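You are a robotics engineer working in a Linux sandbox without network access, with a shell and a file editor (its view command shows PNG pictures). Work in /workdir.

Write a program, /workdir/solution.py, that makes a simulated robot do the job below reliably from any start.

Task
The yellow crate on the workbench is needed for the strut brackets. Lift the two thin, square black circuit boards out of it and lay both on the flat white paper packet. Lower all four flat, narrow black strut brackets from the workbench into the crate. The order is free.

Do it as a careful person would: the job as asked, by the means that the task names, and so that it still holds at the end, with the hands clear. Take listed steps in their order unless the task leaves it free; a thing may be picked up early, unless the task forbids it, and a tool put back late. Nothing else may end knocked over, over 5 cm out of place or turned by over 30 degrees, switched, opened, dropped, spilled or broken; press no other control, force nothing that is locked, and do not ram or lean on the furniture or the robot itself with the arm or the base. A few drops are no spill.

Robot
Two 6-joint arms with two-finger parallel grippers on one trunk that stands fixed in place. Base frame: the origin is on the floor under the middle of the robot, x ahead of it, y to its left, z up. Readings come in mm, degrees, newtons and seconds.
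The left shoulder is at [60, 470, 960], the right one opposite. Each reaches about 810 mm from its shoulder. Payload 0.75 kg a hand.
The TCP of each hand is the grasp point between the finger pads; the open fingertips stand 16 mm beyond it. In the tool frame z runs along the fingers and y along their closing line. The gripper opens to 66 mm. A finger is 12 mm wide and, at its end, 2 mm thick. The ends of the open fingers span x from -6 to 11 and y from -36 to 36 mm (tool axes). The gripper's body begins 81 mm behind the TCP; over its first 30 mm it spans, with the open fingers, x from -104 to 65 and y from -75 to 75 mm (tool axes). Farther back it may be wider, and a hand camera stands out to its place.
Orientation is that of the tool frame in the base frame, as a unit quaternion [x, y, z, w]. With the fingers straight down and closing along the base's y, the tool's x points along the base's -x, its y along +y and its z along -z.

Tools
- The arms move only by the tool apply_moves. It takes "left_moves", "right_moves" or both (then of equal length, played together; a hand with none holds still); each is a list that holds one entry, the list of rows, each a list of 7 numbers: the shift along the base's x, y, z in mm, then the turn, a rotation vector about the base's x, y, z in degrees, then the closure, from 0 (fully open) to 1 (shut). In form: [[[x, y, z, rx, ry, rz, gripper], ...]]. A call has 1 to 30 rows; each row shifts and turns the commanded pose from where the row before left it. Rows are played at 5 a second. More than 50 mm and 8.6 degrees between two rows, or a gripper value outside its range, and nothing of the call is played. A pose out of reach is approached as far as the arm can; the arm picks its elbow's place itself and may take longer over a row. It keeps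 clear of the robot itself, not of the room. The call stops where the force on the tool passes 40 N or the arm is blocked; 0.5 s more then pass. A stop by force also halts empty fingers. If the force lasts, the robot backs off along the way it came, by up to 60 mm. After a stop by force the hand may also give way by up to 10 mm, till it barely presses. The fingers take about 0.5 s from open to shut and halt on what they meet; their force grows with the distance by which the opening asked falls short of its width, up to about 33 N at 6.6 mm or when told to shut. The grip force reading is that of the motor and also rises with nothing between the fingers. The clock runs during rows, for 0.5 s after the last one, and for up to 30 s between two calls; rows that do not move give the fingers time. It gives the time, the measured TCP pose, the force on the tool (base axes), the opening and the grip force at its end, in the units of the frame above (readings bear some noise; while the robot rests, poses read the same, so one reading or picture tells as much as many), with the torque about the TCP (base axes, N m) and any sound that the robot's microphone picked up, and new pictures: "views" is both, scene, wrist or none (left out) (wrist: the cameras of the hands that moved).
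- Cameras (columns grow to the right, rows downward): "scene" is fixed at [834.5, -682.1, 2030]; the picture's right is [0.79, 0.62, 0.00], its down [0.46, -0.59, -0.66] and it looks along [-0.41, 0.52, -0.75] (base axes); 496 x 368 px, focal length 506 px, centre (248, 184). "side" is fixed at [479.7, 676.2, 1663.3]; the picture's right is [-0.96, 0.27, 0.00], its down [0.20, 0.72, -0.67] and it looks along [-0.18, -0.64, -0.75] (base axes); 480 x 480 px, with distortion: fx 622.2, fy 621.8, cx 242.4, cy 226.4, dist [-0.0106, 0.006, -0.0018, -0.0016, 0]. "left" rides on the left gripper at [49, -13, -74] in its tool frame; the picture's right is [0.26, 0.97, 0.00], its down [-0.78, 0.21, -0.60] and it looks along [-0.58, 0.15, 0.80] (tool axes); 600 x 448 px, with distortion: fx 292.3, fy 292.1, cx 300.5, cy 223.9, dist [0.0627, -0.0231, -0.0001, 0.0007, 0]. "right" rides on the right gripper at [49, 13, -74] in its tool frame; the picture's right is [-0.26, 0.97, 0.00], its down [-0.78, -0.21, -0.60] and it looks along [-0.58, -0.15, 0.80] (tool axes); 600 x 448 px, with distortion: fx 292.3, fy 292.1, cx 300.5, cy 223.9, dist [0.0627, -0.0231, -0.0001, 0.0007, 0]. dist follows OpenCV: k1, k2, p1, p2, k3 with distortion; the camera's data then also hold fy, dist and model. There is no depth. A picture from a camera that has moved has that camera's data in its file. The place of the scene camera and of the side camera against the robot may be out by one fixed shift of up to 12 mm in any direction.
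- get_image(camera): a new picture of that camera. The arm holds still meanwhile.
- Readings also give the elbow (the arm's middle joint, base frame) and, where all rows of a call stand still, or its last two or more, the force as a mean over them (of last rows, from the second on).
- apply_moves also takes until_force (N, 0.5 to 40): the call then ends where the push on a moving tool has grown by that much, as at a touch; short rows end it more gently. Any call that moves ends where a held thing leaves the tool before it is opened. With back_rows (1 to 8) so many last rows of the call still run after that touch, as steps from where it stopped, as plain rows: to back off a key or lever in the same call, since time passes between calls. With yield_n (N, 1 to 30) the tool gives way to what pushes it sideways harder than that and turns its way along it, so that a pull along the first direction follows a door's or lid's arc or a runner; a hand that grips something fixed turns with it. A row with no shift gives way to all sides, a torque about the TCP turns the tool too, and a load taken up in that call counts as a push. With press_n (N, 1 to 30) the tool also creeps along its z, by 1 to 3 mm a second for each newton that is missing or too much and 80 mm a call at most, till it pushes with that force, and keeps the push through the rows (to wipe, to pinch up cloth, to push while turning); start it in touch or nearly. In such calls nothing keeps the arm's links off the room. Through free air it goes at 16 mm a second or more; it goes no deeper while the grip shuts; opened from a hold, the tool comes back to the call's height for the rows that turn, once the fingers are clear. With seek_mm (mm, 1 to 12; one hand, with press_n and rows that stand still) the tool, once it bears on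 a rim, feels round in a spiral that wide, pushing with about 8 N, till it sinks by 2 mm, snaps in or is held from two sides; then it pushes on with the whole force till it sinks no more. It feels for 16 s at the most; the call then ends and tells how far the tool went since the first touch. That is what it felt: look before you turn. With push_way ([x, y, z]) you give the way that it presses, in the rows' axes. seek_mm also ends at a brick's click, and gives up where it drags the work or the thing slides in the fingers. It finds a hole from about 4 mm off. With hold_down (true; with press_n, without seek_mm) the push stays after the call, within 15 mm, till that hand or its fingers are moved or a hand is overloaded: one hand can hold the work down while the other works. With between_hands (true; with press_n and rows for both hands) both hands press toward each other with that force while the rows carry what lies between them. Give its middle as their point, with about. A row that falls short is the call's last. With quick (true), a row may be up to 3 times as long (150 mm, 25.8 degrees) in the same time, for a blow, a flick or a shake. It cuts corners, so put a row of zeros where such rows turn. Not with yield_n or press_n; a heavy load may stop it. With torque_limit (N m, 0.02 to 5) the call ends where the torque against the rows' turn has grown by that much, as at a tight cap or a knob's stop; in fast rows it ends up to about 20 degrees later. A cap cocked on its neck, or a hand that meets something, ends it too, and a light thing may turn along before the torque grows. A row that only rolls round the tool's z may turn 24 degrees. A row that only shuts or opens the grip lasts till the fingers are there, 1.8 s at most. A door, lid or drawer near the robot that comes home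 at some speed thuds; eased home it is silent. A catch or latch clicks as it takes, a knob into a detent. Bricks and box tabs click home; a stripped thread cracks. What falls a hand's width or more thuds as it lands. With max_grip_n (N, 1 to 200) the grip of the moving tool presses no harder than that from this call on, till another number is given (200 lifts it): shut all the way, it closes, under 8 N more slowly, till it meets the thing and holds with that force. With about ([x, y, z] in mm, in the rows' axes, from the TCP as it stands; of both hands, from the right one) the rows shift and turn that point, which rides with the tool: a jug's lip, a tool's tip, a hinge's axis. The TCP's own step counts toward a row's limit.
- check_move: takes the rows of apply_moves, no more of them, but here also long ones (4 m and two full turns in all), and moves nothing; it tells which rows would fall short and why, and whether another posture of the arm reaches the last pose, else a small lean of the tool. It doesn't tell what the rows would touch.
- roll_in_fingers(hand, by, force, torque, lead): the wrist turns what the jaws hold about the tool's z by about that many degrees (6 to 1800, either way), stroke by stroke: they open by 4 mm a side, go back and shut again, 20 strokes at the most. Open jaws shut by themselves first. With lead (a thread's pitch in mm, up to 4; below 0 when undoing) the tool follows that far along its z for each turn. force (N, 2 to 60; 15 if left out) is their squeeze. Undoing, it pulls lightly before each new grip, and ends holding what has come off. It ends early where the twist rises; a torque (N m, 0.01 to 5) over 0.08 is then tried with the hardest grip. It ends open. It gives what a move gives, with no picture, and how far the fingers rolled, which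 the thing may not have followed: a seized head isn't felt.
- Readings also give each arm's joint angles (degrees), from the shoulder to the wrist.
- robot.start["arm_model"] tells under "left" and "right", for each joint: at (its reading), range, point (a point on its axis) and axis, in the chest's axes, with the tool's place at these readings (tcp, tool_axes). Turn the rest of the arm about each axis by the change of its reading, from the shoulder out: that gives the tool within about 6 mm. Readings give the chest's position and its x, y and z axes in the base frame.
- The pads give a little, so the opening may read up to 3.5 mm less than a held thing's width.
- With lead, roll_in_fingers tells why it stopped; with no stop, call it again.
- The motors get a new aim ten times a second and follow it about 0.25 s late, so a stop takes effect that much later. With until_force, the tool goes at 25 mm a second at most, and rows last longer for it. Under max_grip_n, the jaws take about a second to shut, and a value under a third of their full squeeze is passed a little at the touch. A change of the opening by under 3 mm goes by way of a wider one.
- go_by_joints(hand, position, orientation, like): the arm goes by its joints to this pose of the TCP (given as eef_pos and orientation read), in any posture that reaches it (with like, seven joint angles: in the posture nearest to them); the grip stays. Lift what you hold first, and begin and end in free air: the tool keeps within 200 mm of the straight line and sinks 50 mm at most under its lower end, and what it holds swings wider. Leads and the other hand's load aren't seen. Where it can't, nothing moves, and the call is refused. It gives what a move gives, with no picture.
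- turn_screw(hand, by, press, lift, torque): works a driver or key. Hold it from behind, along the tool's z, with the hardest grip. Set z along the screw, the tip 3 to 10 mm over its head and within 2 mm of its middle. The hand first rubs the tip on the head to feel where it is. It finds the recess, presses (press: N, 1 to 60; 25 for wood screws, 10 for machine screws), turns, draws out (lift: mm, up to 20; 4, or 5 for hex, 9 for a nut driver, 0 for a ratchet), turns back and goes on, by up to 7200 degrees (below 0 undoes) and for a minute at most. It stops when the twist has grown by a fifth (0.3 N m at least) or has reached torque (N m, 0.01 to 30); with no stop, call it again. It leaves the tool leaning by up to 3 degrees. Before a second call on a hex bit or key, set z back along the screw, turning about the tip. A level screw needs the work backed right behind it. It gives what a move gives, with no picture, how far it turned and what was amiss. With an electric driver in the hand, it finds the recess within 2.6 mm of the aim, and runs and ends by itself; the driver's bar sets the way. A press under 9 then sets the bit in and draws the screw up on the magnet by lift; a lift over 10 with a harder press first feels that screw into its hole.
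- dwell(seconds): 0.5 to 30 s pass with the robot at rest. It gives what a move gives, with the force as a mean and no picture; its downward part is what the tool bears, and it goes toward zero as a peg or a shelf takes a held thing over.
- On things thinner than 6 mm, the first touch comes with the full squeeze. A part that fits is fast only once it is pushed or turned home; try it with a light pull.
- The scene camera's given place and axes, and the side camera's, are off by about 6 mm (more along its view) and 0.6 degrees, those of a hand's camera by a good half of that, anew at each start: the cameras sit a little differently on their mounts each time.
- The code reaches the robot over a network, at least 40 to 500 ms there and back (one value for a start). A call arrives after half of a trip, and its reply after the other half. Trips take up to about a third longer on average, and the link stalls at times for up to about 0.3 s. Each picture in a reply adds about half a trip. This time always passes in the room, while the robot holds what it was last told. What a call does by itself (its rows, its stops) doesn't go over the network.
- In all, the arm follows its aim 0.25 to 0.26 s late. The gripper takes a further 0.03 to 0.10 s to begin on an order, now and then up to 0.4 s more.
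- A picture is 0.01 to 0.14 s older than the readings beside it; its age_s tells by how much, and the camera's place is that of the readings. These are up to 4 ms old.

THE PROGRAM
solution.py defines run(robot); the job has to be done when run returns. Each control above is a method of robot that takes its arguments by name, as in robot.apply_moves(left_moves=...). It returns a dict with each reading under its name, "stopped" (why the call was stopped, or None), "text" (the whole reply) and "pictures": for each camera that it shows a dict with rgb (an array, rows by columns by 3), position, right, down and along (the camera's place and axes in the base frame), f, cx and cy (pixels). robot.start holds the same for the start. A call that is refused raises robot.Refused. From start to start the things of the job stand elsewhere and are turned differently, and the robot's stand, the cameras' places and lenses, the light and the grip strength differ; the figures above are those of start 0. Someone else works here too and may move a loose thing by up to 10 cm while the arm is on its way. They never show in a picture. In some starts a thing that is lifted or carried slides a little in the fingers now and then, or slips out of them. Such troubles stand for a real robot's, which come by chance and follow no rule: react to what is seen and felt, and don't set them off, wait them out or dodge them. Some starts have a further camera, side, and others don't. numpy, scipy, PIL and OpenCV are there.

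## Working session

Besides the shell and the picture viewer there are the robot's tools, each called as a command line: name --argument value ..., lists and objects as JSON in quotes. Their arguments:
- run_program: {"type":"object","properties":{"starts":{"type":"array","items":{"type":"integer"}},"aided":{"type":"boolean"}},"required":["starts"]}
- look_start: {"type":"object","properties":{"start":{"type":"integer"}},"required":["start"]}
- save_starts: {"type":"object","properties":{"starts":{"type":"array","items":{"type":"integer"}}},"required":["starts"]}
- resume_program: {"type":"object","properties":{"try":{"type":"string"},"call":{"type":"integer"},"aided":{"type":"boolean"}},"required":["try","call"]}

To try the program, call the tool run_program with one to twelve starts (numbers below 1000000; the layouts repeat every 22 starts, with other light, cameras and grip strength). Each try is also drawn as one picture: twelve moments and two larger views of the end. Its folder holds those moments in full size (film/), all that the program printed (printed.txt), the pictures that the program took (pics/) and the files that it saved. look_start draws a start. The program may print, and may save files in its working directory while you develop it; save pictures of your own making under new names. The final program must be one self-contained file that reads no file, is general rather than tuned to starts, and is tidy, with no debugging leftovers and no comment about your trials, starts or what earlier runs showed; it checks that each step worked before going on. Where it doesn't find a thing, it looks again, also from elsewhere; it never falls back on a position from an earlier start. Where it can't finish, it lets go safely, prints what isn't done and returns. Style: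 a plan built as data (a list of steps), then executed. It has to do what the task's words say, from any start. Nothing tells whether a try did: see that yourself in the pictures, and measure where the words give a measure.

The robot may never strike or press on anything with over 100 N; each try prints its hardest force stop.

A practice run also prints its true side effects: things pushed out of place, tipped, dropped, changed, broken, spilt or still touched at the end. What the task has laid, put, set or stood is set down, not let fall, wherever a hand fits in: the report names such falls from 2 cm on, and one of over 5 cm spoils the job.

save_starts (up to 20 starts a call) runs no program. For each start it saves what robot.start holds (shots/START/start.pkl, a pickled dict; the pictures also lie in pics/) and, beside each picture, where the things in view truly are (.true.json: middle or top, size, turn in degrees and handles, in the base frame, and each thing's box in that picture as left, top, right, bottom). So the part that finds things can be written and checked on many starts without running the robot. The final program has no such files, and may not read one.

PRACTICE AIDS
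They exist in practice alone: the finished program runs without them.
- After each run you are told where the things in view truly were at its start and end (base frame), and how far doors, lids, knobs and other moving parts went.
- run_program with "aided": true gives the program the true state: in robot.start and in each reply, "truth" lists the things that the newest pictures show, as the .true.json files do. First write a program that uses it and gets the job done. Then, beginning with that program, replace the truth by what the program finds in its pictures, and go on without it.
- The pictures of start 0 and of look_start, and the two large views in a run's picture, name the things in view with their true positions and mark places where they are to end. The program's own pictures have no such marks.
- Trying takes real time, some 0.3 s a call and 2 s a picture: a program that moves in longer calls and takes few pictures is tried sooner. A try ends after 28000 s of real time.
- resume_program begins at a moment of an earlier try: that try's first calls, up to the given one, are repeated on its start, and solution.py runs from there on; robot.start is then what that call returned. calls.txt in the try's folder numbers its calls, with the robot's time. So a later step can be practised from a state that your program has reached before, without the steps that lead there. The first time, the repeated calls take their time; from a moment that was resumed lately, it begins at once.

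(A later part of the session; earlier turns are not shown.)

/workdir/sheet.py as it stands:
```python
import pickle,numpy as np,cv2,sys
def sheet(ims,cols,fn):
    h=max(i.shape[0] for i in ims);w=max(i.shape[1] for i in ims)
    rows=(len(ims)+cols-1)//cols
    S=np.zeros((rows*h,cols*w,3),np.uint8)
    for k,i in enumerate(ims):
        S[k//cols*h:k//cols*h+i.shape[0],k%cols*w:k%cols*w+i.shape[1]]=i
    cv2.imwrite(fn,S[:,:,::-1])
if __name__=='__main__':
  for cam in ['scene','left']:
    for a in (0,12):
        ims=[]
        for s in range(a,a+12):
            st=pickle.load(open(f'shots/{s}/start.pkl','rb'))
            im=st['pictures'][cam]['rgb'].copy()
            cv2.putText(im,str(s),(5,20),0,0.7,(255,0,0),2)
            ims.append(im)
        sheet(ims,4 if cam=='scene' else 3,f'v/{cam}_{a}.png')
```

View /workdir/v/right.png

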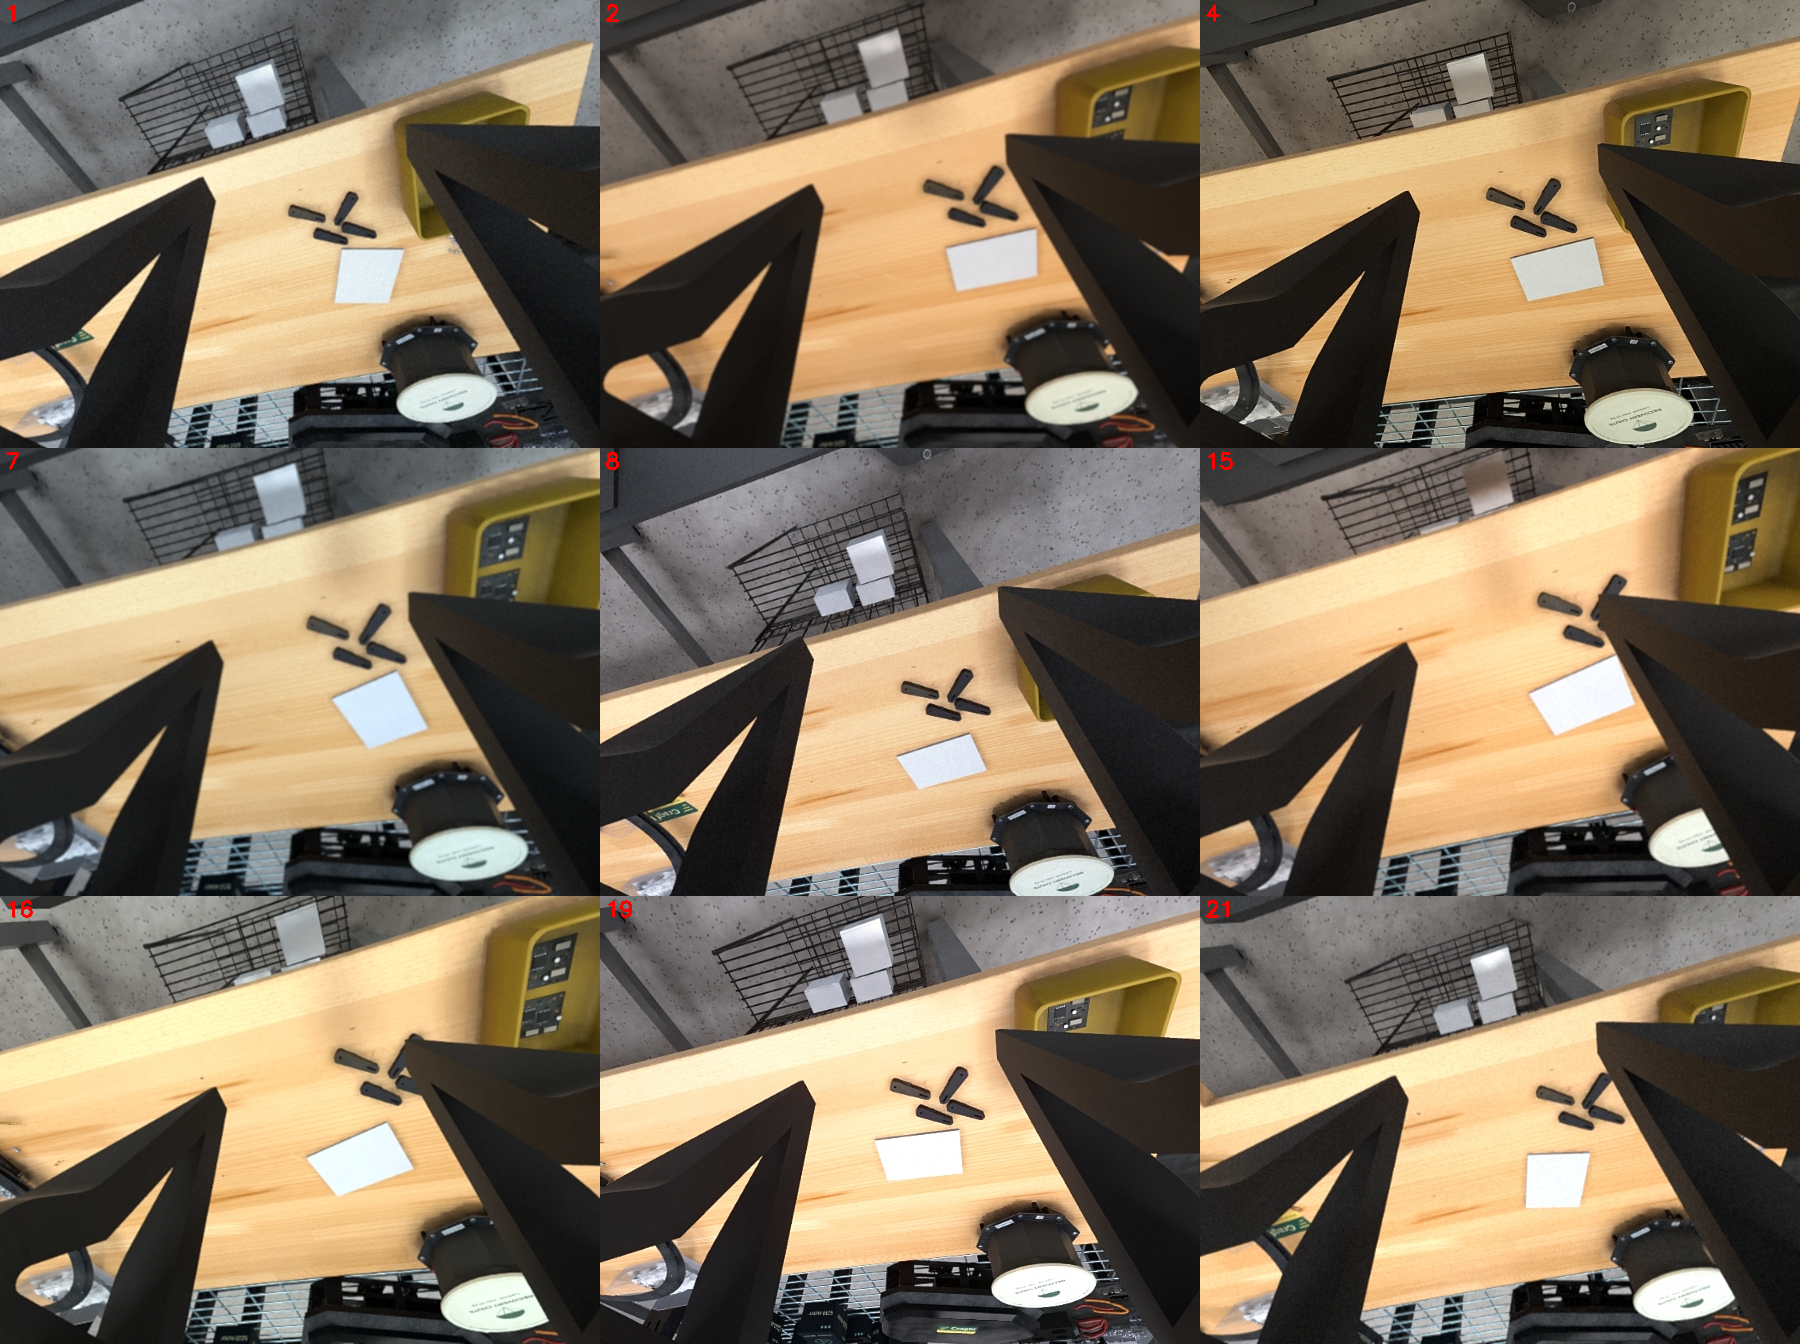

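```bash
cd /workdir; cat > solution.py <<'EOF'
import numpy as np, pickle, os, time
from scipy.spatial.transform import Rotation as Rot
LOG=[]
def rec(tag,r):
    LOG.append((tag,r)); return r
def pose(r,h): return np.array(r[h+'_eef_pos']),Rot.from_quat(r[h+'_orientation'])
DOWN=Rot.from_quat([0,1,0,0])
def ori(yaw,lean=0): return Rot.from_euler('z',yaw,degrees=True)*Rot.from_euler('y',-lean,degrees=True)*DOWN
class Arm:
    def __init__(s,robot,h):
        s.robot=robot;s.h=h;s.p,s.R=pose(robot.start,h);s.g=0
    def go(s,p,R,g=None,views='none',step=30,hold=1,tag='',**kw):
        p=np.array(p,float)
        if g is not None: s.g=g
        d=p-s.p; w=(R*s.R.inv()).as_rotvec(degrees=True)
        n=int(max(1,np.ceil(np.linalg.norm(d)/step),np.ceil(np.linalg.norm(w)/7)))
        rows=[[*map(float,d/n),*map(float,w/n),s.g]]*n+[[0,0,0,0,0,0,s.g]]*hold
        while rows:
            last=len(rows)<=30
            r=s.robot.apply_moves(**{s.h+'_moves':[rows[:30]]},views=views if last else 'none',**kw)
            rows=rows[30:]
        s.p,s.R=p,R
        mp,mR=pose(r,s.h)
        print(tag,'t',r['time_s'],'cmd',p,'err',(mp-p).round(1),'rot',(mR*R.inv()).as_rotvec(degrees=True).round(1),'F',r[s.h+'_wrist_force'],'open',r[s.h+'_opening'],r[s.h+'_grasp_force'],'q',r[s.h+'_joint angles'],r['stopped'])
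        return rec(tag,r)
def run(robot):
    print(os.getcwd(),os.path.exists('/workdir/sheet.py'),[k for k in dir(robot) if not k.startswith('_')])
    rec('start',robot.start)
    a=Arm(robot,'right')
    r=a.go([400,-170,1080],ori(0),views='wrist',tag='a');print(r['text'])
    a.go([400,-170,1080],ori(0),tag='a2')
    a.go([400,-170,1080],ori(0),g=.25,views='wrist',hold=3,tag='g25')
    a.go([400,-170,1080],ori(0),g=.5,views='wrist',hold=3,tag='g50')
    a.go([400,-170,1080],ori(0),g=1,views='wrist',hold=3,tag='g100')
    a.go([340,-40,1080],ori(0),g=0,views='wrist',tag='b')
    a.go([380,-20,1030],ori(0,10),views='wrist',tag='c')
    a.go([390,-20,990],ori(0,5),views='both',tag='d')
    a.go([380,-60,1060],ori(45,5),views='wrist',tag='e')
    a.go([400,-80,1060],ori(90,0),views='wrist',tag='f')
    a.go([450,-170,1020],ori(55,0),views='wrist',tag='g')
    a.go([450,-170,960],ori(55,0),views='wrist',tag='h')
    a.go([450,-170,1020],ori(-35,0),views='wrist',tag='i')
    a.go([520,-170,1020],ori(0,15),views='wrist',tag='j')
    a.go([560,-160,960],ori(30,15),views='wrist',tag='k')
    a.go([400,-120,1100],ori(20,-10),views='wrist',tag='l')
    a.go([350,-200,1050],ori(30,10),views='wrist',tag='m')
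    print(robot.check_move(right_moves=[[[300,200,0,0,0,0,0]]]))
    # look at the right hand with the left camera
    b=Arm(robot,'left')
    a.go([400,-60,1080],ori(90,0),tag='n')
    b.go([330,260,1130],ori(-70,25),tag='o')
    b.go([400,120,1070],ori(-90,45),views='wrist',tag='p')
    a.go([400,-60,1080],ori(0,0),tag='q')
    rec('q2',robot.get_image(camera='left'))
    a.go([400,-60,1080],ori(90,0),g=.3,tag='r')
    rec('r2',robot.get_image(camera='left'))
    b.go([330,300,1130],ori(0,0),tag='s')
    a.go([380,-300,1000],ori(0,0),g=0,tag='t')
    a.go([380,-300,945],ori(0,0),tag='u')
    for z in range(941,895,-4):
        a.go([380,-300,z],ori(0,0),tag='down',hold=2,views='wrist' if z in(921,901) else 'none')
    a.go([380,-300,1000],ori(0,0),tag='v')
    pickle.dump(LOG,open('log.pkl','wb'))
EOF
```

```text
(no output)
```

run_program --starts '[2]' --aided true

```text
start 2: the program ran to its end; ended at 70 s after 41 calls; force stops 2, the hardest at 50 N; side effects: none; picture: runs/003_start2/film.png
truly, at the start (base frame, mm): square sensor board middle [364.0, -20.0, 907.0], turned -90.0 degrees; white packet middle [566.0, -156.0, 902.0], turned -179.0 degrees; square sensor board middle [415.0, -20.0, 908.0], turned -90.0 degrees; strut bracket middle [427.0, -153.0, 904.0], turned 141.0 degrees; yellow crate middle [389.0, -20.0, 936.0], turned -90.0 degrees; strut bracket middle [472.0, -140.0, 904.0], turned -126.0 degrees; strut bracket middle [470.0, -183.0, 904.0], turned -127.0 degrees; strut bracket middle [419.0, -206.0, 904.0], turned -124.0 degrees
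truly, at the end (base frame, mm): square sensor board middle [364.0, -20.0, 907.0], turned -90.0 degrees; white packet middle [566.0, -156.0, 902.0], turned -179.0 degrees; square sensor board middle [415.0, -20.0, 908.0], turned -90.0 degrees; strut bracket middle [427.0, -153.0, 904.0], turned 141.0 degrees; yellow crate middle [389.0, -20.0, 936.0], turned -90.0 degrees; strut bracket middle [472.0, -140.0, 904.0], turned -126.0 degrees; strut bracket middle [470.0, -183.0, 904.0], turned -127.0 degrees; strut bracket middle [419.0, -206.0, 904.0], turned -124.0 degrees; lock nut middle [557.0, -8.0, 902.0], turned -90.0 degrees; lock nut middle [565.0, 0.0, 902.0], turned -70.0 degrees; nut bag middle [548.0, 34.0, 909.0], turned -63.0 degrees
 open 65.9 0.0 q [25.4, 6.1, 0.0, 109.6, -1.6, 60.1, 25.7] None
down t 55.5 cmd [ 380. -300.  941.] err [ 22.3 -13.3 -22.4] rot [ 0.6 -4.5  0.5] F [0.5, 1.2, 7.7] open 65.9 0.1 q [25.3, 6.4, 0.0, 110.0, -1.6, 59.3, 25.7] None
down t 56.7 cmd [ 380. -300.  937.] err [ 22.7 -13.4 -19.5] rot [ 0.6 -4.6  0.2] F [1.6, 1.9, 14.4] open 65.9 0.0 q [25.3, 6.5, 0.0, 110.2, -1.7, 59.0, 25.9] None
down t 57.9 cmd [ 380. -300.  933.] err [ 22.8 -13.5 -15.5] rot [ 0.6 -4.9  0. ] F [1.7, 2.1, 22.4] open 65.9 0.3 q [25.3, 6.4, 0.0, 110.4, -1.8, 58.5, 26.2] None
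down t 59.0 cmd [ 380. -300.  929.] err [ 23.1 -13.6 -11.5] rot [ 0.7 -5.3 -0.3] F [-1.7, -0.1, 29.0] open 65.9 0.2 q [25.4, 6.2, 0.0, 110.6, -1.9, 58.1, 26.5] None
down t 60.2 cmd [ 380. -300.  925.] err [ 23.2 -13.7  -7.5] rot [ 0.9 -5.6 -0.3] F [-4.2, 0.9, 37.2] open 65.9 0.4 q [25.4, 6.0, 0.0, 110.9, -2.0, 57.6, 26.7] None
down t 61.2 cmd [ 380. -300.  921.] err [ 22.9 -13.6  -3.2] rot [ 0.9 -5.8 -0.8] F [-6.0, -1.9, 1.6] open 65.9 0.0 q [25.4, 5.8, 0.0, 111.1, -2.0, 57.5, 27.2] stopped in row 2 (right hand): the force on the tool passed its limit at 48 N (the readings are from after the stop); the commanded pose is now the measured one
down t 62.4 cmd [ 380. -300.  917.] err [ 22.9 -13.6   0.9] rot [ 0.9 -5.8 -0.8] F [-0.1, 0.0, 9.2] open 65.9 0.2 q [25.4, 5.8, 0.0, 111.1, -2.0, 57.5, 27.2] None
down t 63.6 cmd [ 380. -300.  913.] err [ 23.1 -13.7   4.8] rot [ 1.  -6.1 -0.9] F [2.0, 1.1, 19.2] open 65.9 0.5 q [25.4, 5.7, 0.0, 111.4, -2.0, 57.0, 27.3] None
down t 65.0 cmd [ 380. -300.  909.] err [ 23.1 -13.7   8.9] rot [ 1.3 -6.5 -1. ] F [-1.2, 0.3, 23.7] open 65.9 0.0 q [25.4, 5.4, 0.0, 111.7, -2.1, 56.5, 27.4] None
down t 66.2 cmd [ 380. -300.  905.] err [ 23.2 -13.8  12.6] rot [ 1.4 -6.8 -1.1] F [-4.9, -0.5, 31.4] open 65.9 0.7 q [25.4, 5.3, 0.0, 111.9, -2.2, 56.2, 27.6] None
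down t 67.3 cmd [ 380. -300.  901.] err [ 23.5 -13.9  16.5] rot [ 1.3 -7.1 -1.4] F [-6.8, -1.3, 39.3] open 65.9 0.0 q [25.4, 5.2, 0.0, 112.1, -2.3, 55.8, 28.0] None
down t 68.3 cmd [ 380. -300.  897.] err [ 23.1 -13.9  20.9] rot [ 1.4 -7.2 -1.9] F [-5.1, -1.5, 1.8] open 65.9 0.0 q [25.5, 5.0, 0.0, 112.2, -2.3, 55.8, 28.5] stopped in row 2 (right hand): the force on the tool passed its limit at 50 N (the readings are from after the stop); the commanded pose is now the measured one
v t 69.9 cmd [ 380. -300. 1000.] err [ 25.4 -12.9  10.9] rot [ 0.6 -6.  -1.7] F [0.3, 0.4, -8.9] open 65.9 0.1 q [25.6, 0.9, 0.0, 98.6, -2.2, 75.0, 27.7] None
```

```bash
cd /workdir; ls runs/003_start2 runs/003_start2/pics | head -30; head -c 7000 runs/003_start2/printed.txt
```

```text
runs/003_start2:
calls.txt
film
film.png
log.pkl
pics
printed.txt
solution.py

runs/003_start2/pics:
000_left.json
000_left.png
000_right.json
000_right.png
000_scene.json
000_scene.png
000_side.json
000_side.png
001_right.json
001_right.png
003_right.json
003_right.png
004_right.json
004_right.png
006_right.json
006_right.png
007_right.json
007_right.png
008_right.json
008_right.png
/workdir/runs/003_start2 True ['Refused', 'start']
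a t 2.0 cmd [ 400. -170. 1080.] err [-2.9 -2.2 -1.2] rot [-0.1  0.   0.1] F [-9.8, -7.4, -4.7] open 65.9 0.1 q [41.5, 19.3, 0.0, 60.1, 0.0, 100.7, 41.3] None
time_s: 2.0
left_eef_pos: [300.5, 469.7, 1157.5]
left_orientation: [0.001, 1.0, -0.001, -0.004]
left_wrist_force: [0.9, -0.8, 1.1]
left_ft_torque: [0.08, 0.04, 0.04]
left_opening: 65.9
left_grasp_force: 0.1
left_joint angles: [0.0, -19.2, 0.0, 90.9, 0.1, 108.8, -0.1]
left_elbow: [17.2, 469.9, 1262.9]
right_eef_pos: [397.1, -172.2, 1078.8]
right_orientation: [-0.001, 1.0, -0.001, 0.0]
right_wrist_force: [-9.8, -7.4, -4.7]
right_ft_torque: [-0.25, 0.26, -0.04]
right_opening: 65.9
right_grasp_force: 0.1
right_joint angles: [41.5, 19.3, 0.0, 60.1, 0.0, 100.7, 41.3]
right_elbow: [176.1, -366.9, 1224.0]
right joints allow a turn about the tool's z of: [130.0, -210.0]
chest position: [0.0, -0.1, 959.8]
chest axes: [[1.0, 0.0, 0.0], [0.0, 1.0, 0.0], [0.0, 0.0, 1.0]]
a2 t 3.0 cmd [ 400. -170. 1080.] err [-2.6 -2.1 -1.2] rot [0.  0.  0.1] F [-10.2, -7.7, -4.0] open 65.9 0.1 q [41.4, 19.3, 0.0, 60.1, 0.0, 100.6, 41.3] None
g25 t 4.6 cmd [ 400. -170. 1080.] err [-1.8 -2.1 -1. ] rot [ 0.1 -0.1  0.1] F [-10.0, -7.2, -5.6] open 50.0 0.1 q [41.4, 19.3, 0.0, 60.1, 0.1, 100.5, 41.3] None
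g50 t 6.3 cmd [ 400. -170. 1080.] err [-1.7 -2.  -1.1] rot [0.1 0.  0.1] F [-6.2, -5.8, -3.2] open 33.0 0.1 q [41.3, 19.4, 0.0, 60.0, 0.1, 100.6, 41.3] None
g100 t 7.9 cmd [ 400. -170. 1080.] err [-1.7 -1.7 -1.2] rot [0.1 0.  0.1] F [-4.8, -3.0, -0.3] open 0.0 22.9 q [41.3, 19.4, 0.0, 59.9, 0.1, 100.6, 41.3] None
b t 9.7 cmd [ 340.  -40. 1080.] err [-0.7 -2.3 -2.4] rot [0.1 0.1 0. ] F [-12.5, -21.2, -12.4] open 65.9 0.0 q [56.8, 39.9, 0.0, 25.3, 0.1, 114.7, 56.9] None
c t 11.1 cmd [ 380.  -20. 1030.] err [-1.5 -1.9  1.6] rot [0.5 0.  0. ] F [1.7, 3.2, 6.7] open 65.9 0.2 q [57.6, 40.2, 0.0, 34.9, -8.3, 99.0, 55.9] None
d t 12.4 cmd [390. -20. 990.] err [-3.2 -0.5  1. ] rot [ 0.1 -0.5  0. ] F [0.7, 5.3, 6.2] open 65.9 0.0 q [55.6, 43.3, 0.0, 36.7, -4.4, 96.9, 54.9] None
e t 14.6 cmd [ 380.  -60. 1060.] err [  0.3   2.7 -20.5] rot [-1.3  1.7  0.1] F [18.5, 25.4, 9.3] open 65.9 0.0 q [52.2, 34.8, 0.0, 42.4, -0.1, 100.0, 7.1] None
f t 16.9 cmd [ 400.  -80. 1060.] err [-1.2 -0.6 -2. ] rot [ 0.1  1.1 -0.2] F [-19.4, -20.8, -12.5] open 65.9 0.1 q [48.6, 39.8, 0.0, 29.7, 0.9, 111.3, -40.8] None
g t 18.9 cmd [ 450. -170. 1020.] err [ -0.6   1.8 -19. ] rot [-0.9  2.4  0.3] F [19.6, 16.4, 6.0] open 65.9 0.1 q [37.4, 29.8, 0.0, 58.3, 0.8, 94.3, -17.9] None
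h t 20.1 cmd [ 450. -170.  960.] err [ -2.8  -1.9 -11.6] rot [-0.5  1.9  0. ] F [14.8, 11.9, 2.9] open 65.9 0.1 q [37.3, 29.2, 0.0, 69.3, 0.8, 83.3, -17.9] None
i t 23.6 cmd [ 450. -170. 1020.] err [  0.9  -1.6 -19.4] rot [-1.2  1.5  0.2] F [-1.3, -1.2, -8.1] open 65.9 0.2 q [37.4, 29.2, 0.0, 59.4, 0.0, 93.3, 72.1] None
j t 25.6 cmd [ 520. -170. 1020.] err [-4.4 -1.3 -2.8] rot [0.1 0.5 0. ] F [-17.8, -11.4, -6.2] open 65.9 0.1 q [36.3, 30.7, 0.0, 54.8, -8.5, 82.7, 36.5] None
k t 27.4 cmd [ 560. -160.  960.] err [-5.1 -2.2 -4.6] rot [0.1 0.9 0.1] F [-18.2, -10.7, -2.2] open 65.9 0.1 q [31.8, 38.6, 0.0, 52.9, 0.2, 74.2, 1.7] None
l t 29.5 cmd [ 400. -120. 1100.] err [ 27.6 -10.8 -22.6] rot [ 2.6 -4.   1.7] F [-5.8, -6.4, -1.8] open 65.9 0.1 q [41.6, 45.1, 0.0, 15.7, 3.4, 123.9, 21.6] None
m t 31.4 cmd [ 350. -200. 1050.] err [ 24.6  -8.3 -33.4] rot [ 1.3 -1.9  2. ] F [12.1, 12.0, 4.5] open 65.9 0.0 q [40.6, 2.1, 0.0, 96.8, -1.8, 68.9, 9.0] None
{'stopped': None, 'text': 'right hand would fall short: row 1 (row 1: the arm is stretched; short by 173.0 mm and 0.0 degrees; no clear posture reaches the last pose from here)', 'right hand would fall short': 'row 1 (row 1: the arm is stretched; short by 173.0 mm and 0.0 degrees; no clear posture reaches the last pose from here)', 'truth': [{'name': 'square sensor board', 'centre': [364.0, -20.0, 907.0], 'size': [40.0, 40.0, 4.0], 'yaw': -90.0, 'tilt': 1, 'foot_top_z': [904.0, 910.0]}, {'name': 'white packet', 'centre': [566.0, -156.0, 902.0], 'size': [100.0, 130.0, 5.0], 'yaw': -179.0, 'tilt': 0, 'foot_top_z': [900.0, 905.0]}, {'name': 'square sensor board', 'centre': [415.0, -20.0, 908.0], 'size': [40.0, 40.0, 4.0], 'yaw': -90.0, 'tilt': 1, 'foot_top_z': [905.0, 910.0]}, {'name': 'strut bracket', 'centre': [427.0, -153.0, 904.0],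 'size': [56.0, 16.0, 9.0], 'yaw': 141.0, 'tilt': 0, 'foot_top_z': [900.0, 909.0]}, {'name': 'yellow crate', 'centre': [389.0, -20.0, 936.0], 'size': [110.0, 140.0, 70.0], 'yaw': -90.0, 'tilt': 1, 'foot_top_z': [900.0, 972.0]}, {'name': 'strut bracket', 'centre': [472.0, -140.0, 904.0], 'size': [56.0, 16.0, 9.0], 'yaw': -126.0, 'tilt': 0, 'foot_top_z': [900.0, 909.0]}, {'name': 'strut bracket', 'centre': [470.0, -183.0, 904.0], 'size': [56.0, 16.0, 9.0], 'yaw': -127.0, 'tilt': 0, 'foot_top_z': [900.0, 909.0]}, {'name': 'strut bracket', 'centre': [419.0, -206.0, 904.0], 'size': [56.0, 16.0, 9.0], 'yaw': -124.0, 'tilt': 0, 'foot_top_z': [900.0, 909.0]}, {'name': 'lock nut', 'centre': [557.0, -8.0, 902.0], 'size': [6.0, 5.0, 4.0], 'yaw': -90.0, 'tilt': 0, 'foot_top_z': [900.0, 904.0]}, {'name': 'lock nut', 'centre': [565.0, 0.0, 902.0], 'size': [6.0, 5.0, 4.0], 'yaw': -70.0, 'tilt': 0, 'foot_top_z': [900.0, 904.0]}, {'name': 'nut bag', 'centre': [548.0, 34.0, 909.0], 'size': [66.0, 173.0, 19.0], 'yaw': -63.0, 'tilt': 0, 'foot_top_z': [900.0, 919.0]}], 'pictures': {}}
n t 33.9 cmd [ 400.  -60. 1080.] err [ 25.3 -14.  -30.1] rot [ 4.3  1.2 -0.4] F [-11.1, -12.4, -5.4] open 65.9 0.1 q [45.9, 46.4, 0.0, 18.9, 4.1, 112.4, -42.2] None
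o t 36.9 cmd [ 330.  260. 1130.] err [-1.2  3.2  1.7] rot [-0.4  0.1  0.2] F [0.4, 0.6, 6.1] open 65.9 0.0 q [27.8, -15.9, 0.0, 96.8, 16.9, 80.3, -42.0] None
p t 38.9 cmd [ 400.  120. 1070.] err [-1.6  3.6 -4.7] rot [0.2 1.2 0.1] F [-13.0, 9.6, -4.3] open 65.9 0.0 q [31.1, 8.0, 0.0, 89.9, 42.9, 63.4, -71.8] None
q t 42.3 cmd [ 400.  -60. 1080.] err [ 24.1 -13.8 -31.8] rot [-0.1 -4.1  0.5] F [-13.6, -16.5, -10.0] open 65.9 0.2 q [48.6, 44.1, 0.0, 23.6, -3.3, 109.6, 46.8] None
r t 45.8 cmd [ 400.  -60. 1080.] err [ 22.1 -11.8 -27.5] rot [ 4.1  1.2 -0.1] F [-9.8, -8.8, -4.0] open 46.0 0.0 q [46.3, 47.8, 0.0, 15.7, 4.0, 114.3, -41.9] None
s t 49.7 cmd [ 330.  300. 1130.] err [-0.2 -1.7 -6.7] rot [ 0.5  0.6 -0.3] F [-6.4, 2.9, -11.5] open 65.9 0.1 q [32.6, -5.9, 0.0, 84.7, -0.1, 102.0, 32.2] None
t t 53.1 cmd [ 380. -300. 1000.] err [ 23.  -12.4 -34. ] rot [-0.2 -2.9  0.6] F [13.9, 8.0, 0.6] open 65.9 0.0 q [25.4, 4.4, 0.0, 102.9, -1.5, 70.3, 25.3] None
u t 54.3 cmd [ 380. -300.  945.] err [ 21.8 -13.4 -22. ] rot [ 0.5 -4.5  0.3] F [0.6, 0.4, 6.5] open 65.9 0.0 q [25.4, 6.1, 0.0, 109.6, -1.6, 60.1, 25.7] None
down t 55.5 cmd [ 380. -300.  941.] err [ 22.3 -13.3 -22.4] rot [ 0.6 -4.5  0.5] F [0.5, 1.2, 7.7] open 65.9 0.1 q [25.3, 6.4, 0.0, 110.0, -1.6, 59.3, 25.7] None
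down t 56.7 cmd [ 380. -300.  937.] err [ 22.7 -13.4 -19.5] rot [ 0.6 -4.6  0.2] F [1.6, 1.9, 14.4] open 65.9
```

View /workdir/runs/003_start2/film.png

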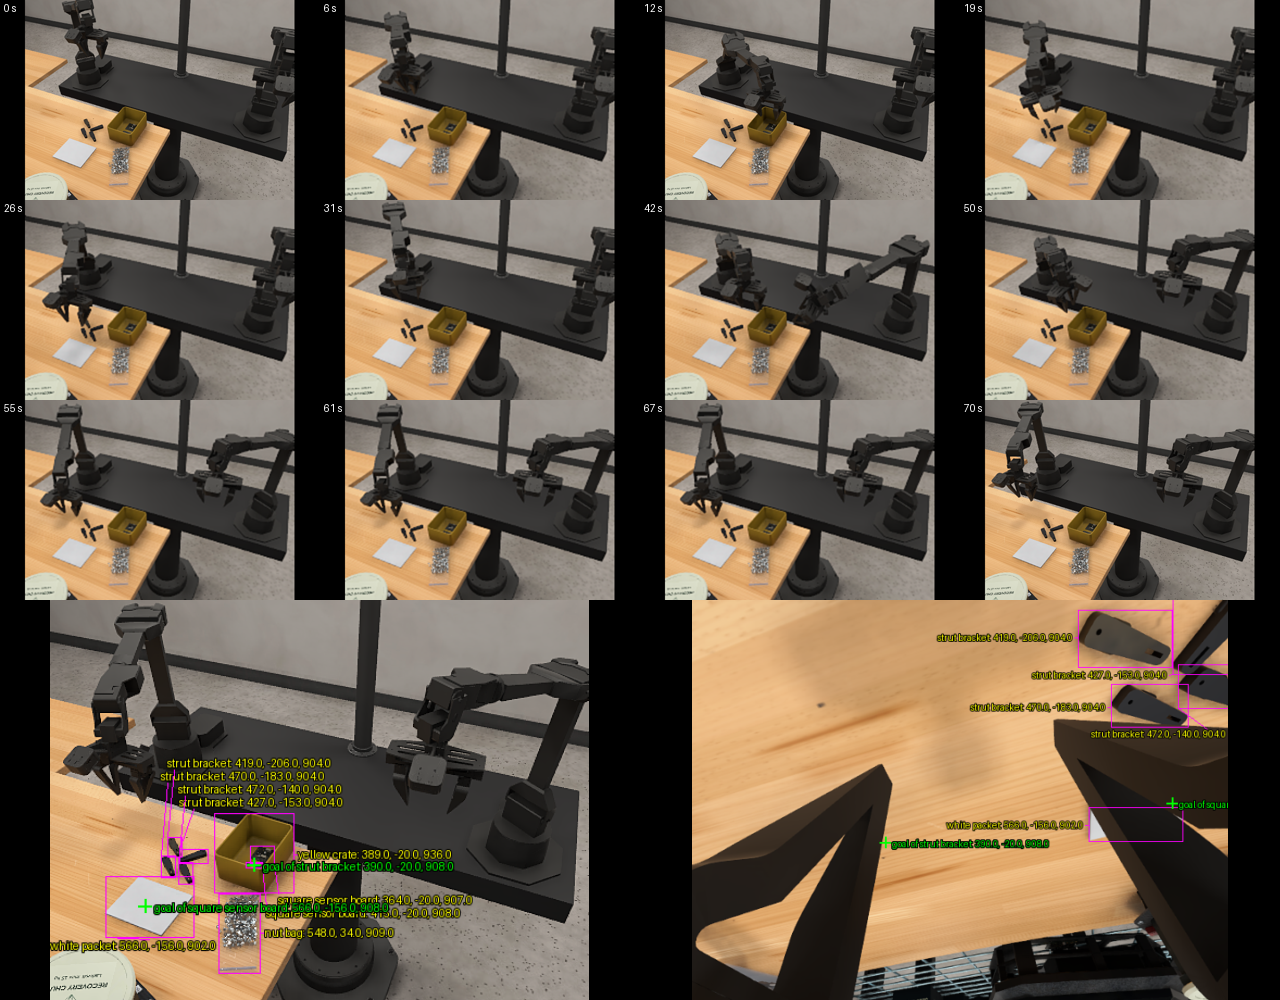

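```bash
cd /workdir; python3 -c "
import pickle,numpy as np,cv2
from sheet import sheet
L=pickle.load(open('runs/003_start2/log.pkl','rb'))
D={t:r for t,r in L}
print(D['l']['text'][:900]); print(D['d']['truth'][:3]); print(D['d'].keys())
def im(t,c='right'):
    i=D[t]['pictures'][c]['rgb'].copy(); cv2.putText(i,t,(5,20),0,0.7,(255,0,0),2); return i
sheet([im(t) for t in ['g50','g100','c','d','h','k']]+[im(t,'left') for t in ['p','q2','r2']],3,'v/a.png')
"
```

```text
time_s: 29.5
left_eef_pos: [300.4, 469.8, 1157.3]
left_orientation: [0.0, 1.0, -0.002, -0.004]
left_wrist_force: [0.5, 0.2, 0.2]
left_ft_torque: [0.06, -0.02, 0.03]
left_opening: 65.9
left_grasp_force: 0.1
left_joint angles: [-0.1, -19.2, 0.0, 90.9, 0.2, 108.8, -0.1]
left_elbow: [17.2, 469.9, 1262.9]
right_eef_pos: [427.6, -130.8, 1077.4]
right_orientation: [-0.189, 0.981, 0.0, -0.047]
right_wrist_force: [-5.8, -6.4, -1.8]
right_ft_torque: [0.18, -0.3, -0.06]
right_opening: 65.9
right_grasp_force: 0.1
right_joint angles: [41.6, 45.1, 0.0, 15.7, 3.4, 123.9, 21.6]
right_elbow: [250.0, -300.9, 1130.0]
right hand out of reach, approached as far as the arm can: row 7 (row 7: joint 5 at its end (1 is at the shoulder); short by 9.0 mm and 1.0 degrees)
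right joints allow a turn about the tool's z of: [150.0, -190.0]
chest position: [0.0, -0.1, 959.8]
chest axes: [[1.0, 0.0, 0.0], [0.0, 1.0, 0.0]
[{'name': 'square sensor board', 'centre': [364.0, -20.0, 907.0], 'size': [40.0, 40.0, 4.0], 'yaw': -90.0, 'tilt': 1, 'foot_top_z': [904.0, 910.0]}, {'name': 'white packet', 'centre': [566.0, -156.0, 902.0], 'size': [100.0, 130.0, 5.0], 'yaw': -179.0, 'tilt': 0, 'foot_top_z': [900.0, 905.0]}, {'name': 'square sensor board', 'centre': [415.0, -20.0, 908.0], 'size': [40.0, 40.0, 4.0], 'yaw': -90.0, 'tilt': 1, 'foot_top_z': [905.0, 910.0]}]
dict_keys(['stopped', 'text', 'time_s', 'left_eef_pos', 'left_orientation', 'left_wrist_force', 'left_ft_torque', 'left_opening', 'left_grasp_force', 'left_joint angles', 'left_elbow', 'right_eef_pos', 'right_orientation', 'right_wrist_force', 'right_ft_torque', 'right_opening', 'right_grasp_force', 'right_joint angles', 'right_elbow', "right joints allow a turn about the tool's z of", 'chest position', 'chest axes', 'truth', 'pictures'])
```

View /workdir/v/a.png

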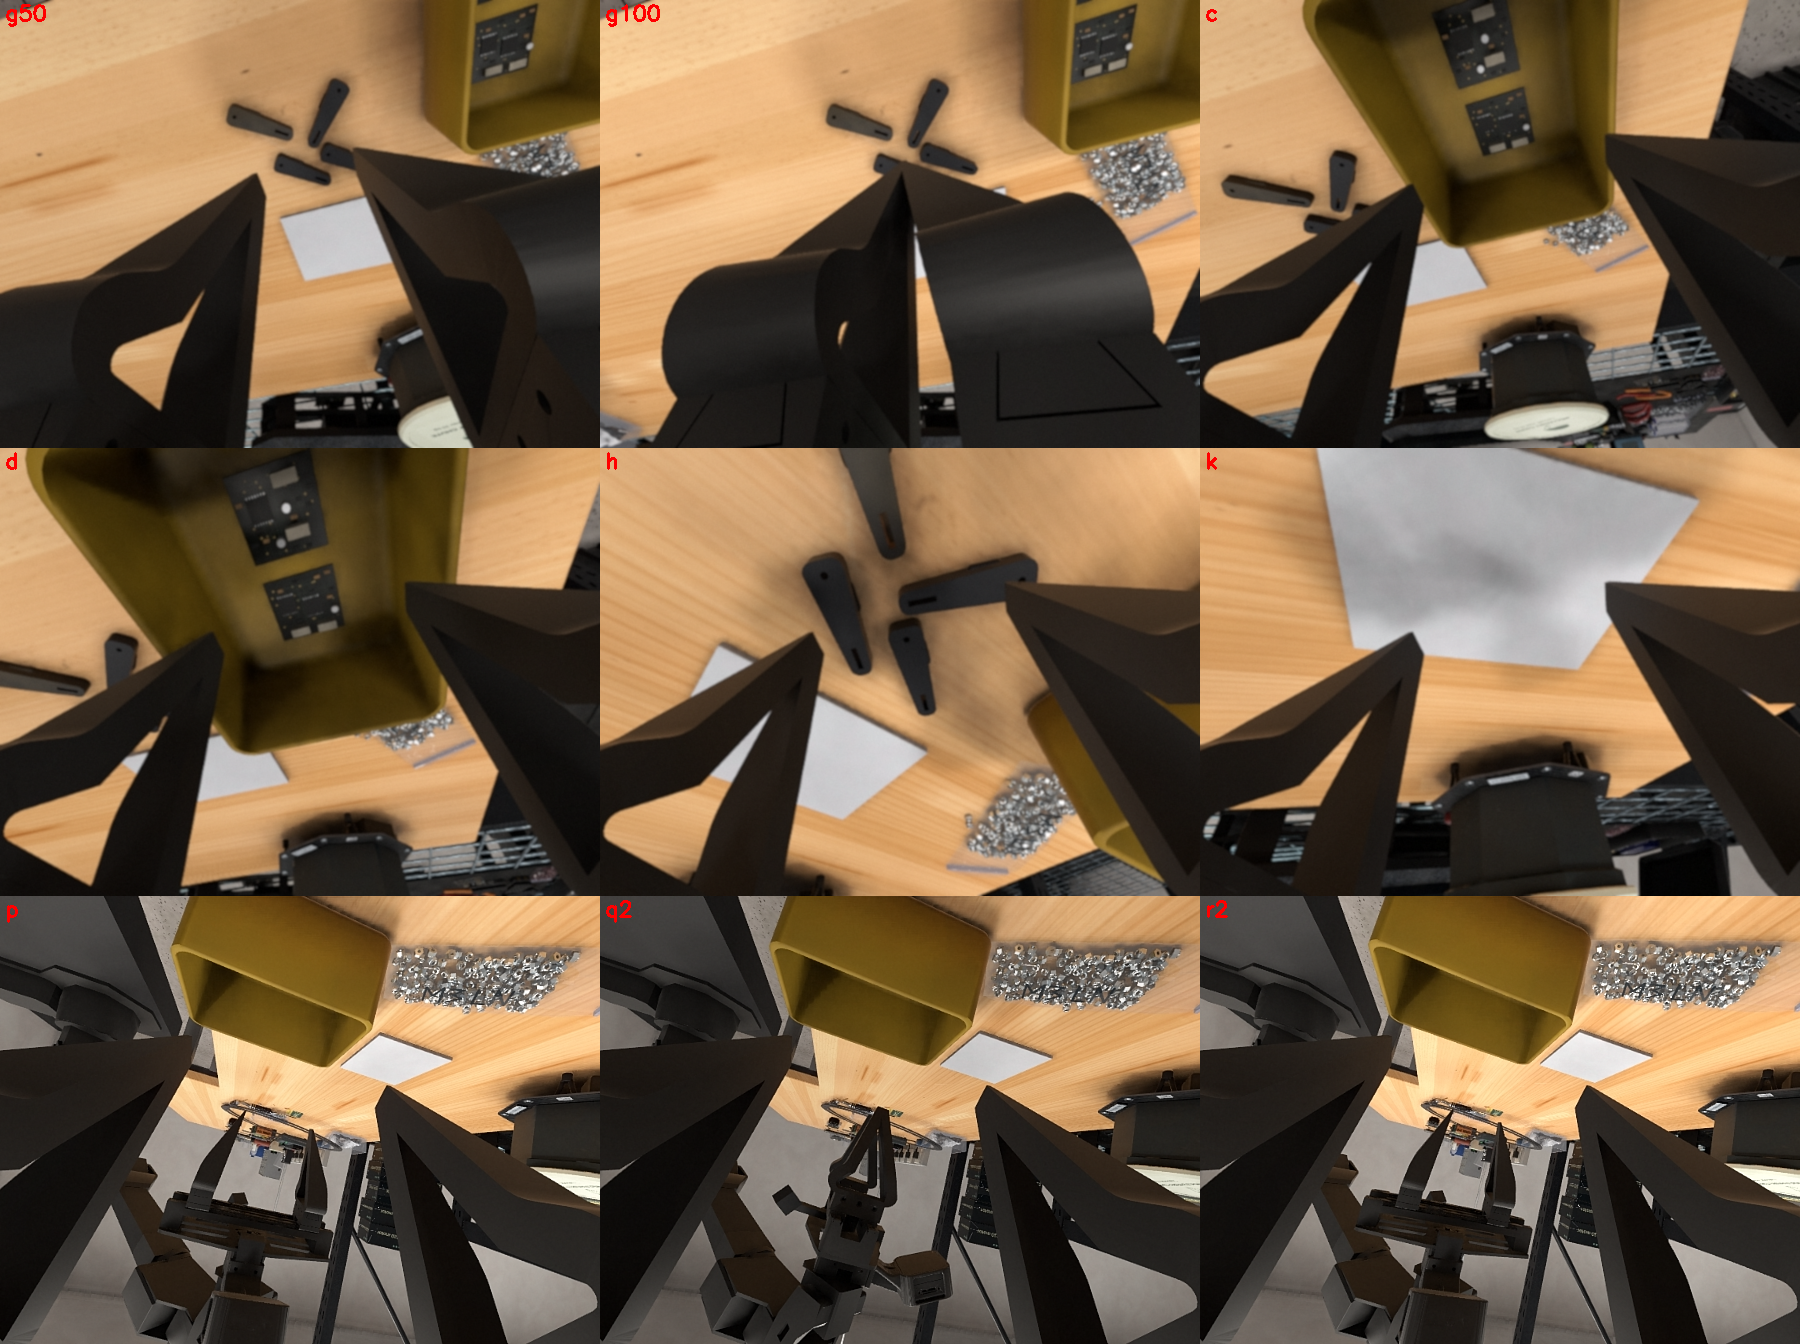

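```bash
cd /workdir; python3 -c "
import pickle,numpy as np,cv2
from sheet import sheet
L=pickle.load(open('runs/003_start2/log.pkl','rb'))
D={t:r for t,r in L}
def im(t,c='left'):
    r=D[t]; p=r['pictures'][c]
    i=p['rgb'].astype(np.float32)/255
    i=(i**0.55*255).astype(np.uint8)
    i=cv2.resize(i[190:420,140:370],None,fx=4,fy=4,interpolation=cv2.INTER_CUBIC)
    from scipy.spatial.transform import Rotation as Rot
    R=Rot.from_quat(r['right_orientation']);P=np.array(r['right_eef_pos'])
    def pr(q):
        d=P+R.apply(q)-p['position']; x,y,z=d@p['right'],d@p['down'],d@p['along']
        x/=z;y/=z;k=1+0.0627*(x*x+y*y)-0.0231*(x*x+y*y)**2
        return int((p['cx']+p['f']*x*k-140)*4),int((p['cy']+p['f']*y*k-190)*4)
    if t=='p':
      for y in range(-70,71,10): cv2.line(i,pr([0,y,16]),pr([0,y,-84]),(0,255,0) if y else (255,0,0),1)
      for z in range(16,-85,-10): cv2.line(i,pr([0,-70,z]),pr([0,70,z]),(0,255,0),1)
    else:
      for x in range(-100,71,10): cv2.line(i,pr([x,33,16]),pr([x,33,-84]),(0,255,0) if x else (255,0,0),1)
      for z in range(16,-85,-10): cv2.line(i,pr([-100,33,z]),pr([70,33,z]),(0,255,0),1)
    return i
sheet([im(t) for t in ['p','q2']],2,'v/a.png')
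"
```

```text
Traceback (most recent call last):
  File "<string>", line 24, in <module>
    sheet([im(t) for t in ['p','q2']],2,'v/a.png')
           ~~^^^
  File "<string>", line 12, in im
    R=Rot.from_quat(r['right_orientation']);P=np.array(r['right_eef_pos'])
                    ~^^^^^^^^^^^^^^^^^^^^^
KeyError: 'right_orientation'
```

View /workdir/v/a.png

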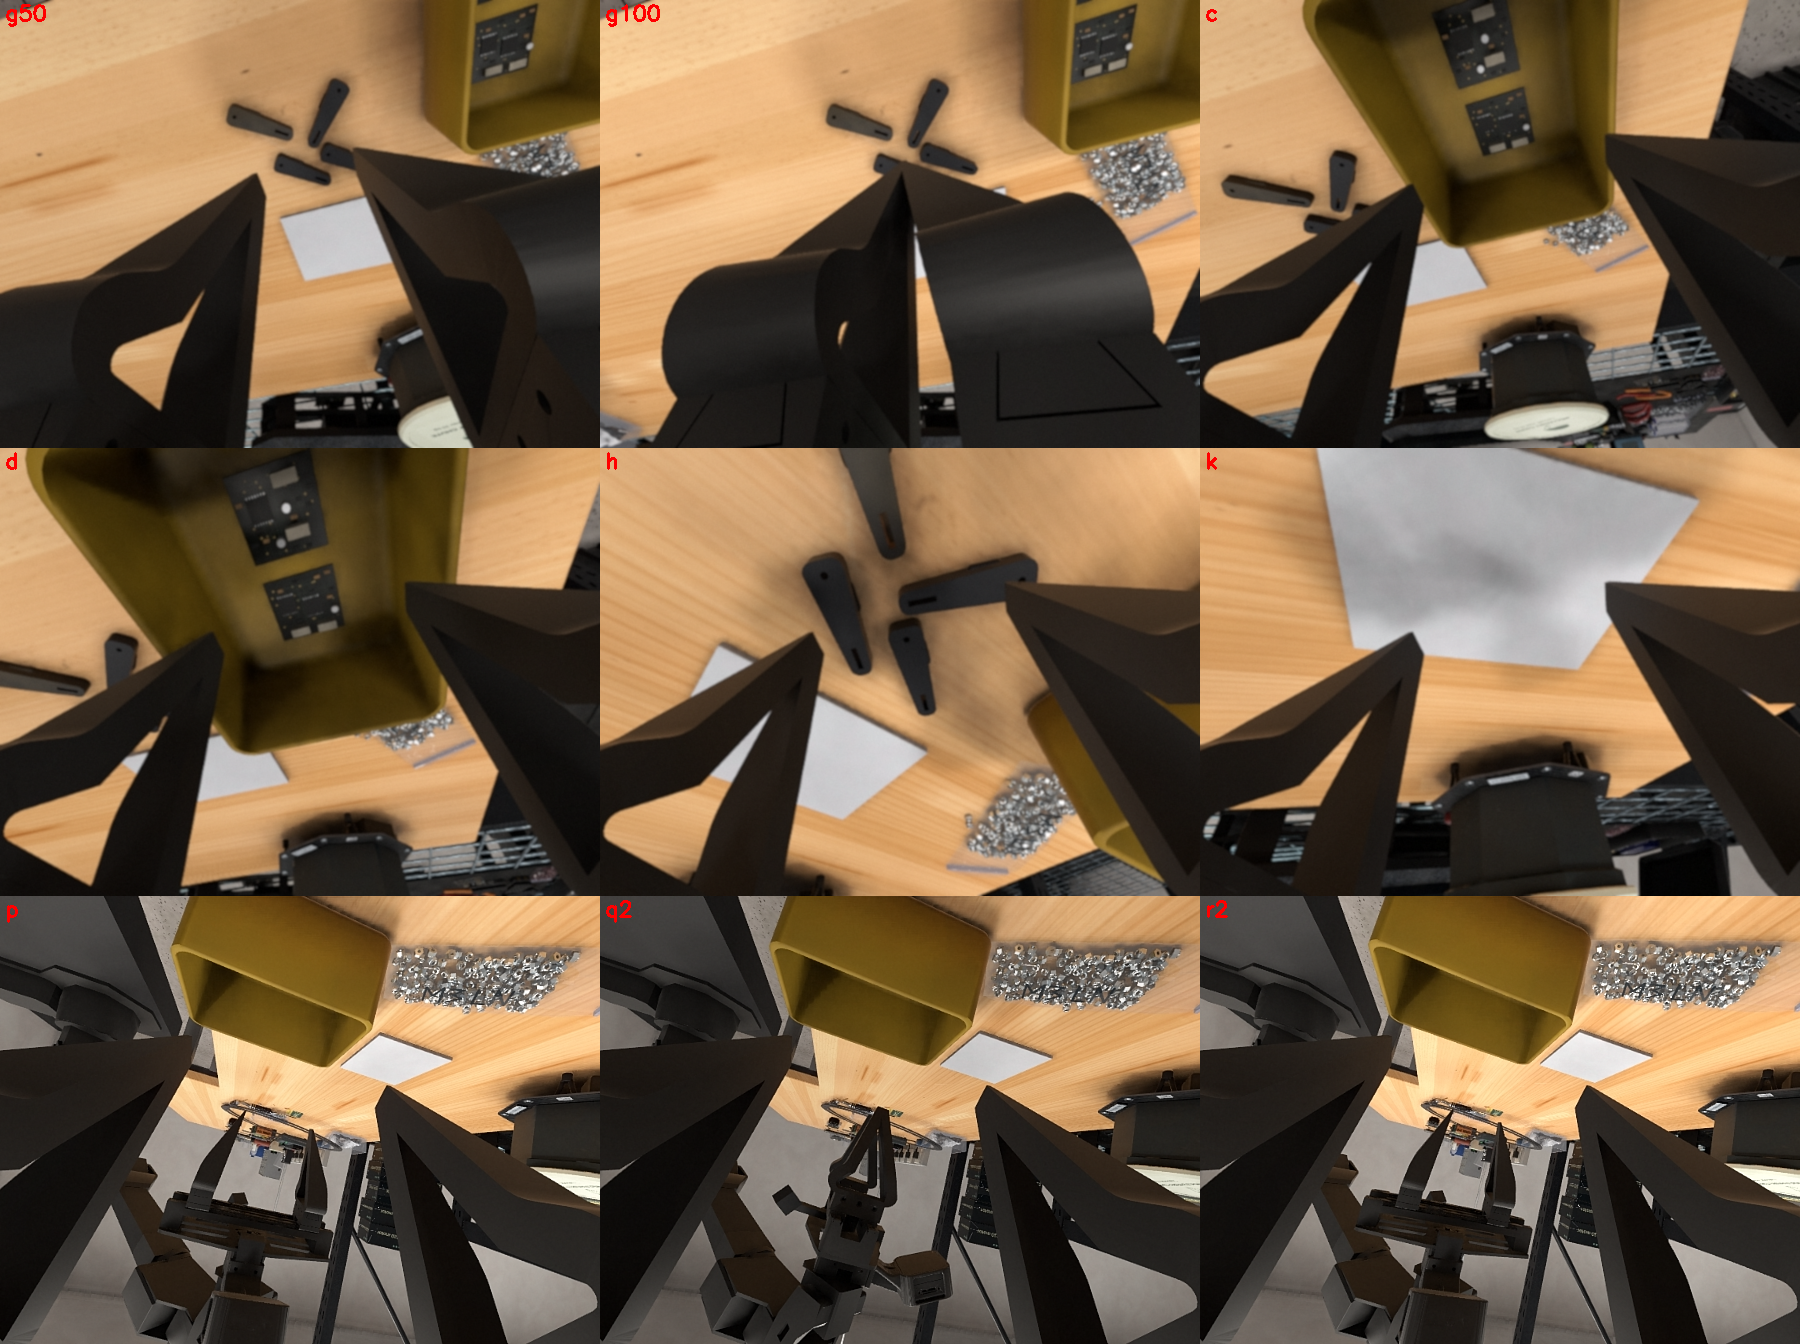

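```bash
cd /workdir; python3 -c "
import pickle,numpy as np,cv2
from sheet import sheet
L=pickle.load(open('runs/003_start2/log.pkl','rb'))
D={t:r for t,r in L}
print(D['q2'].keys())
def im(t,c='left'):
    r=D[t]; p=r['pictures'][c]
    if t=='q2': r=D['q']
    i=p['rgb'].astype(np.float32)/255
    i=(i**0.55*255).astype(np.uint8)
    i=cv2.resize(i[200:400,150:350],None,fx=4,fy=4,interpolation=cv2.INTER_CUBIC)
    from scipy.spatial.transform import Rotation as Rot
    R=Rot.from_quat(r['right_orientation']);P=np.array(r['right_eef_pos'])
    def pr(q):
        d=P+R.apply(q)-p['position']; x,y,z=d@p['right'],d@p['down'],d@p['along']
        x/=z;y/=z;k=1+0.0627*(x*x+y*y)-0.0231*(x*x+y*y)**2
        return int((p['cx']+p['f']*x*k-150)*4),int((p['cy']+p['f']*y*k-200)*4)
    if t=='p':
      for y in range(-70,71,10): cv2.line(i,pr([0,y,16]),pr([0,y,-84]),(0,255,0) if y else (255,0,0),1)
      for z in range(16,-85,-10): cv2.line(i,pr([0,-70,z]),pr([0,70,z]),(0,255,0),1)
    else:
      for x in range(-100,71,10): cv2.line(i,pr([x,33,16]),pr([x,33,-84]),(0,255,0) if x else (255,0,0),1)
      for z in range(16,-85,-10): cv2.line(i,pr([-100,33,z]),pr([70,33,z]),(0,255,0),1)
    return i
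sheet([im(t) for t in ['p','q2']],2,'v/b.png')
"
```

```text
dict_keys(['stopped', 'text', 'taken', 'truth', 'pictures'])
```

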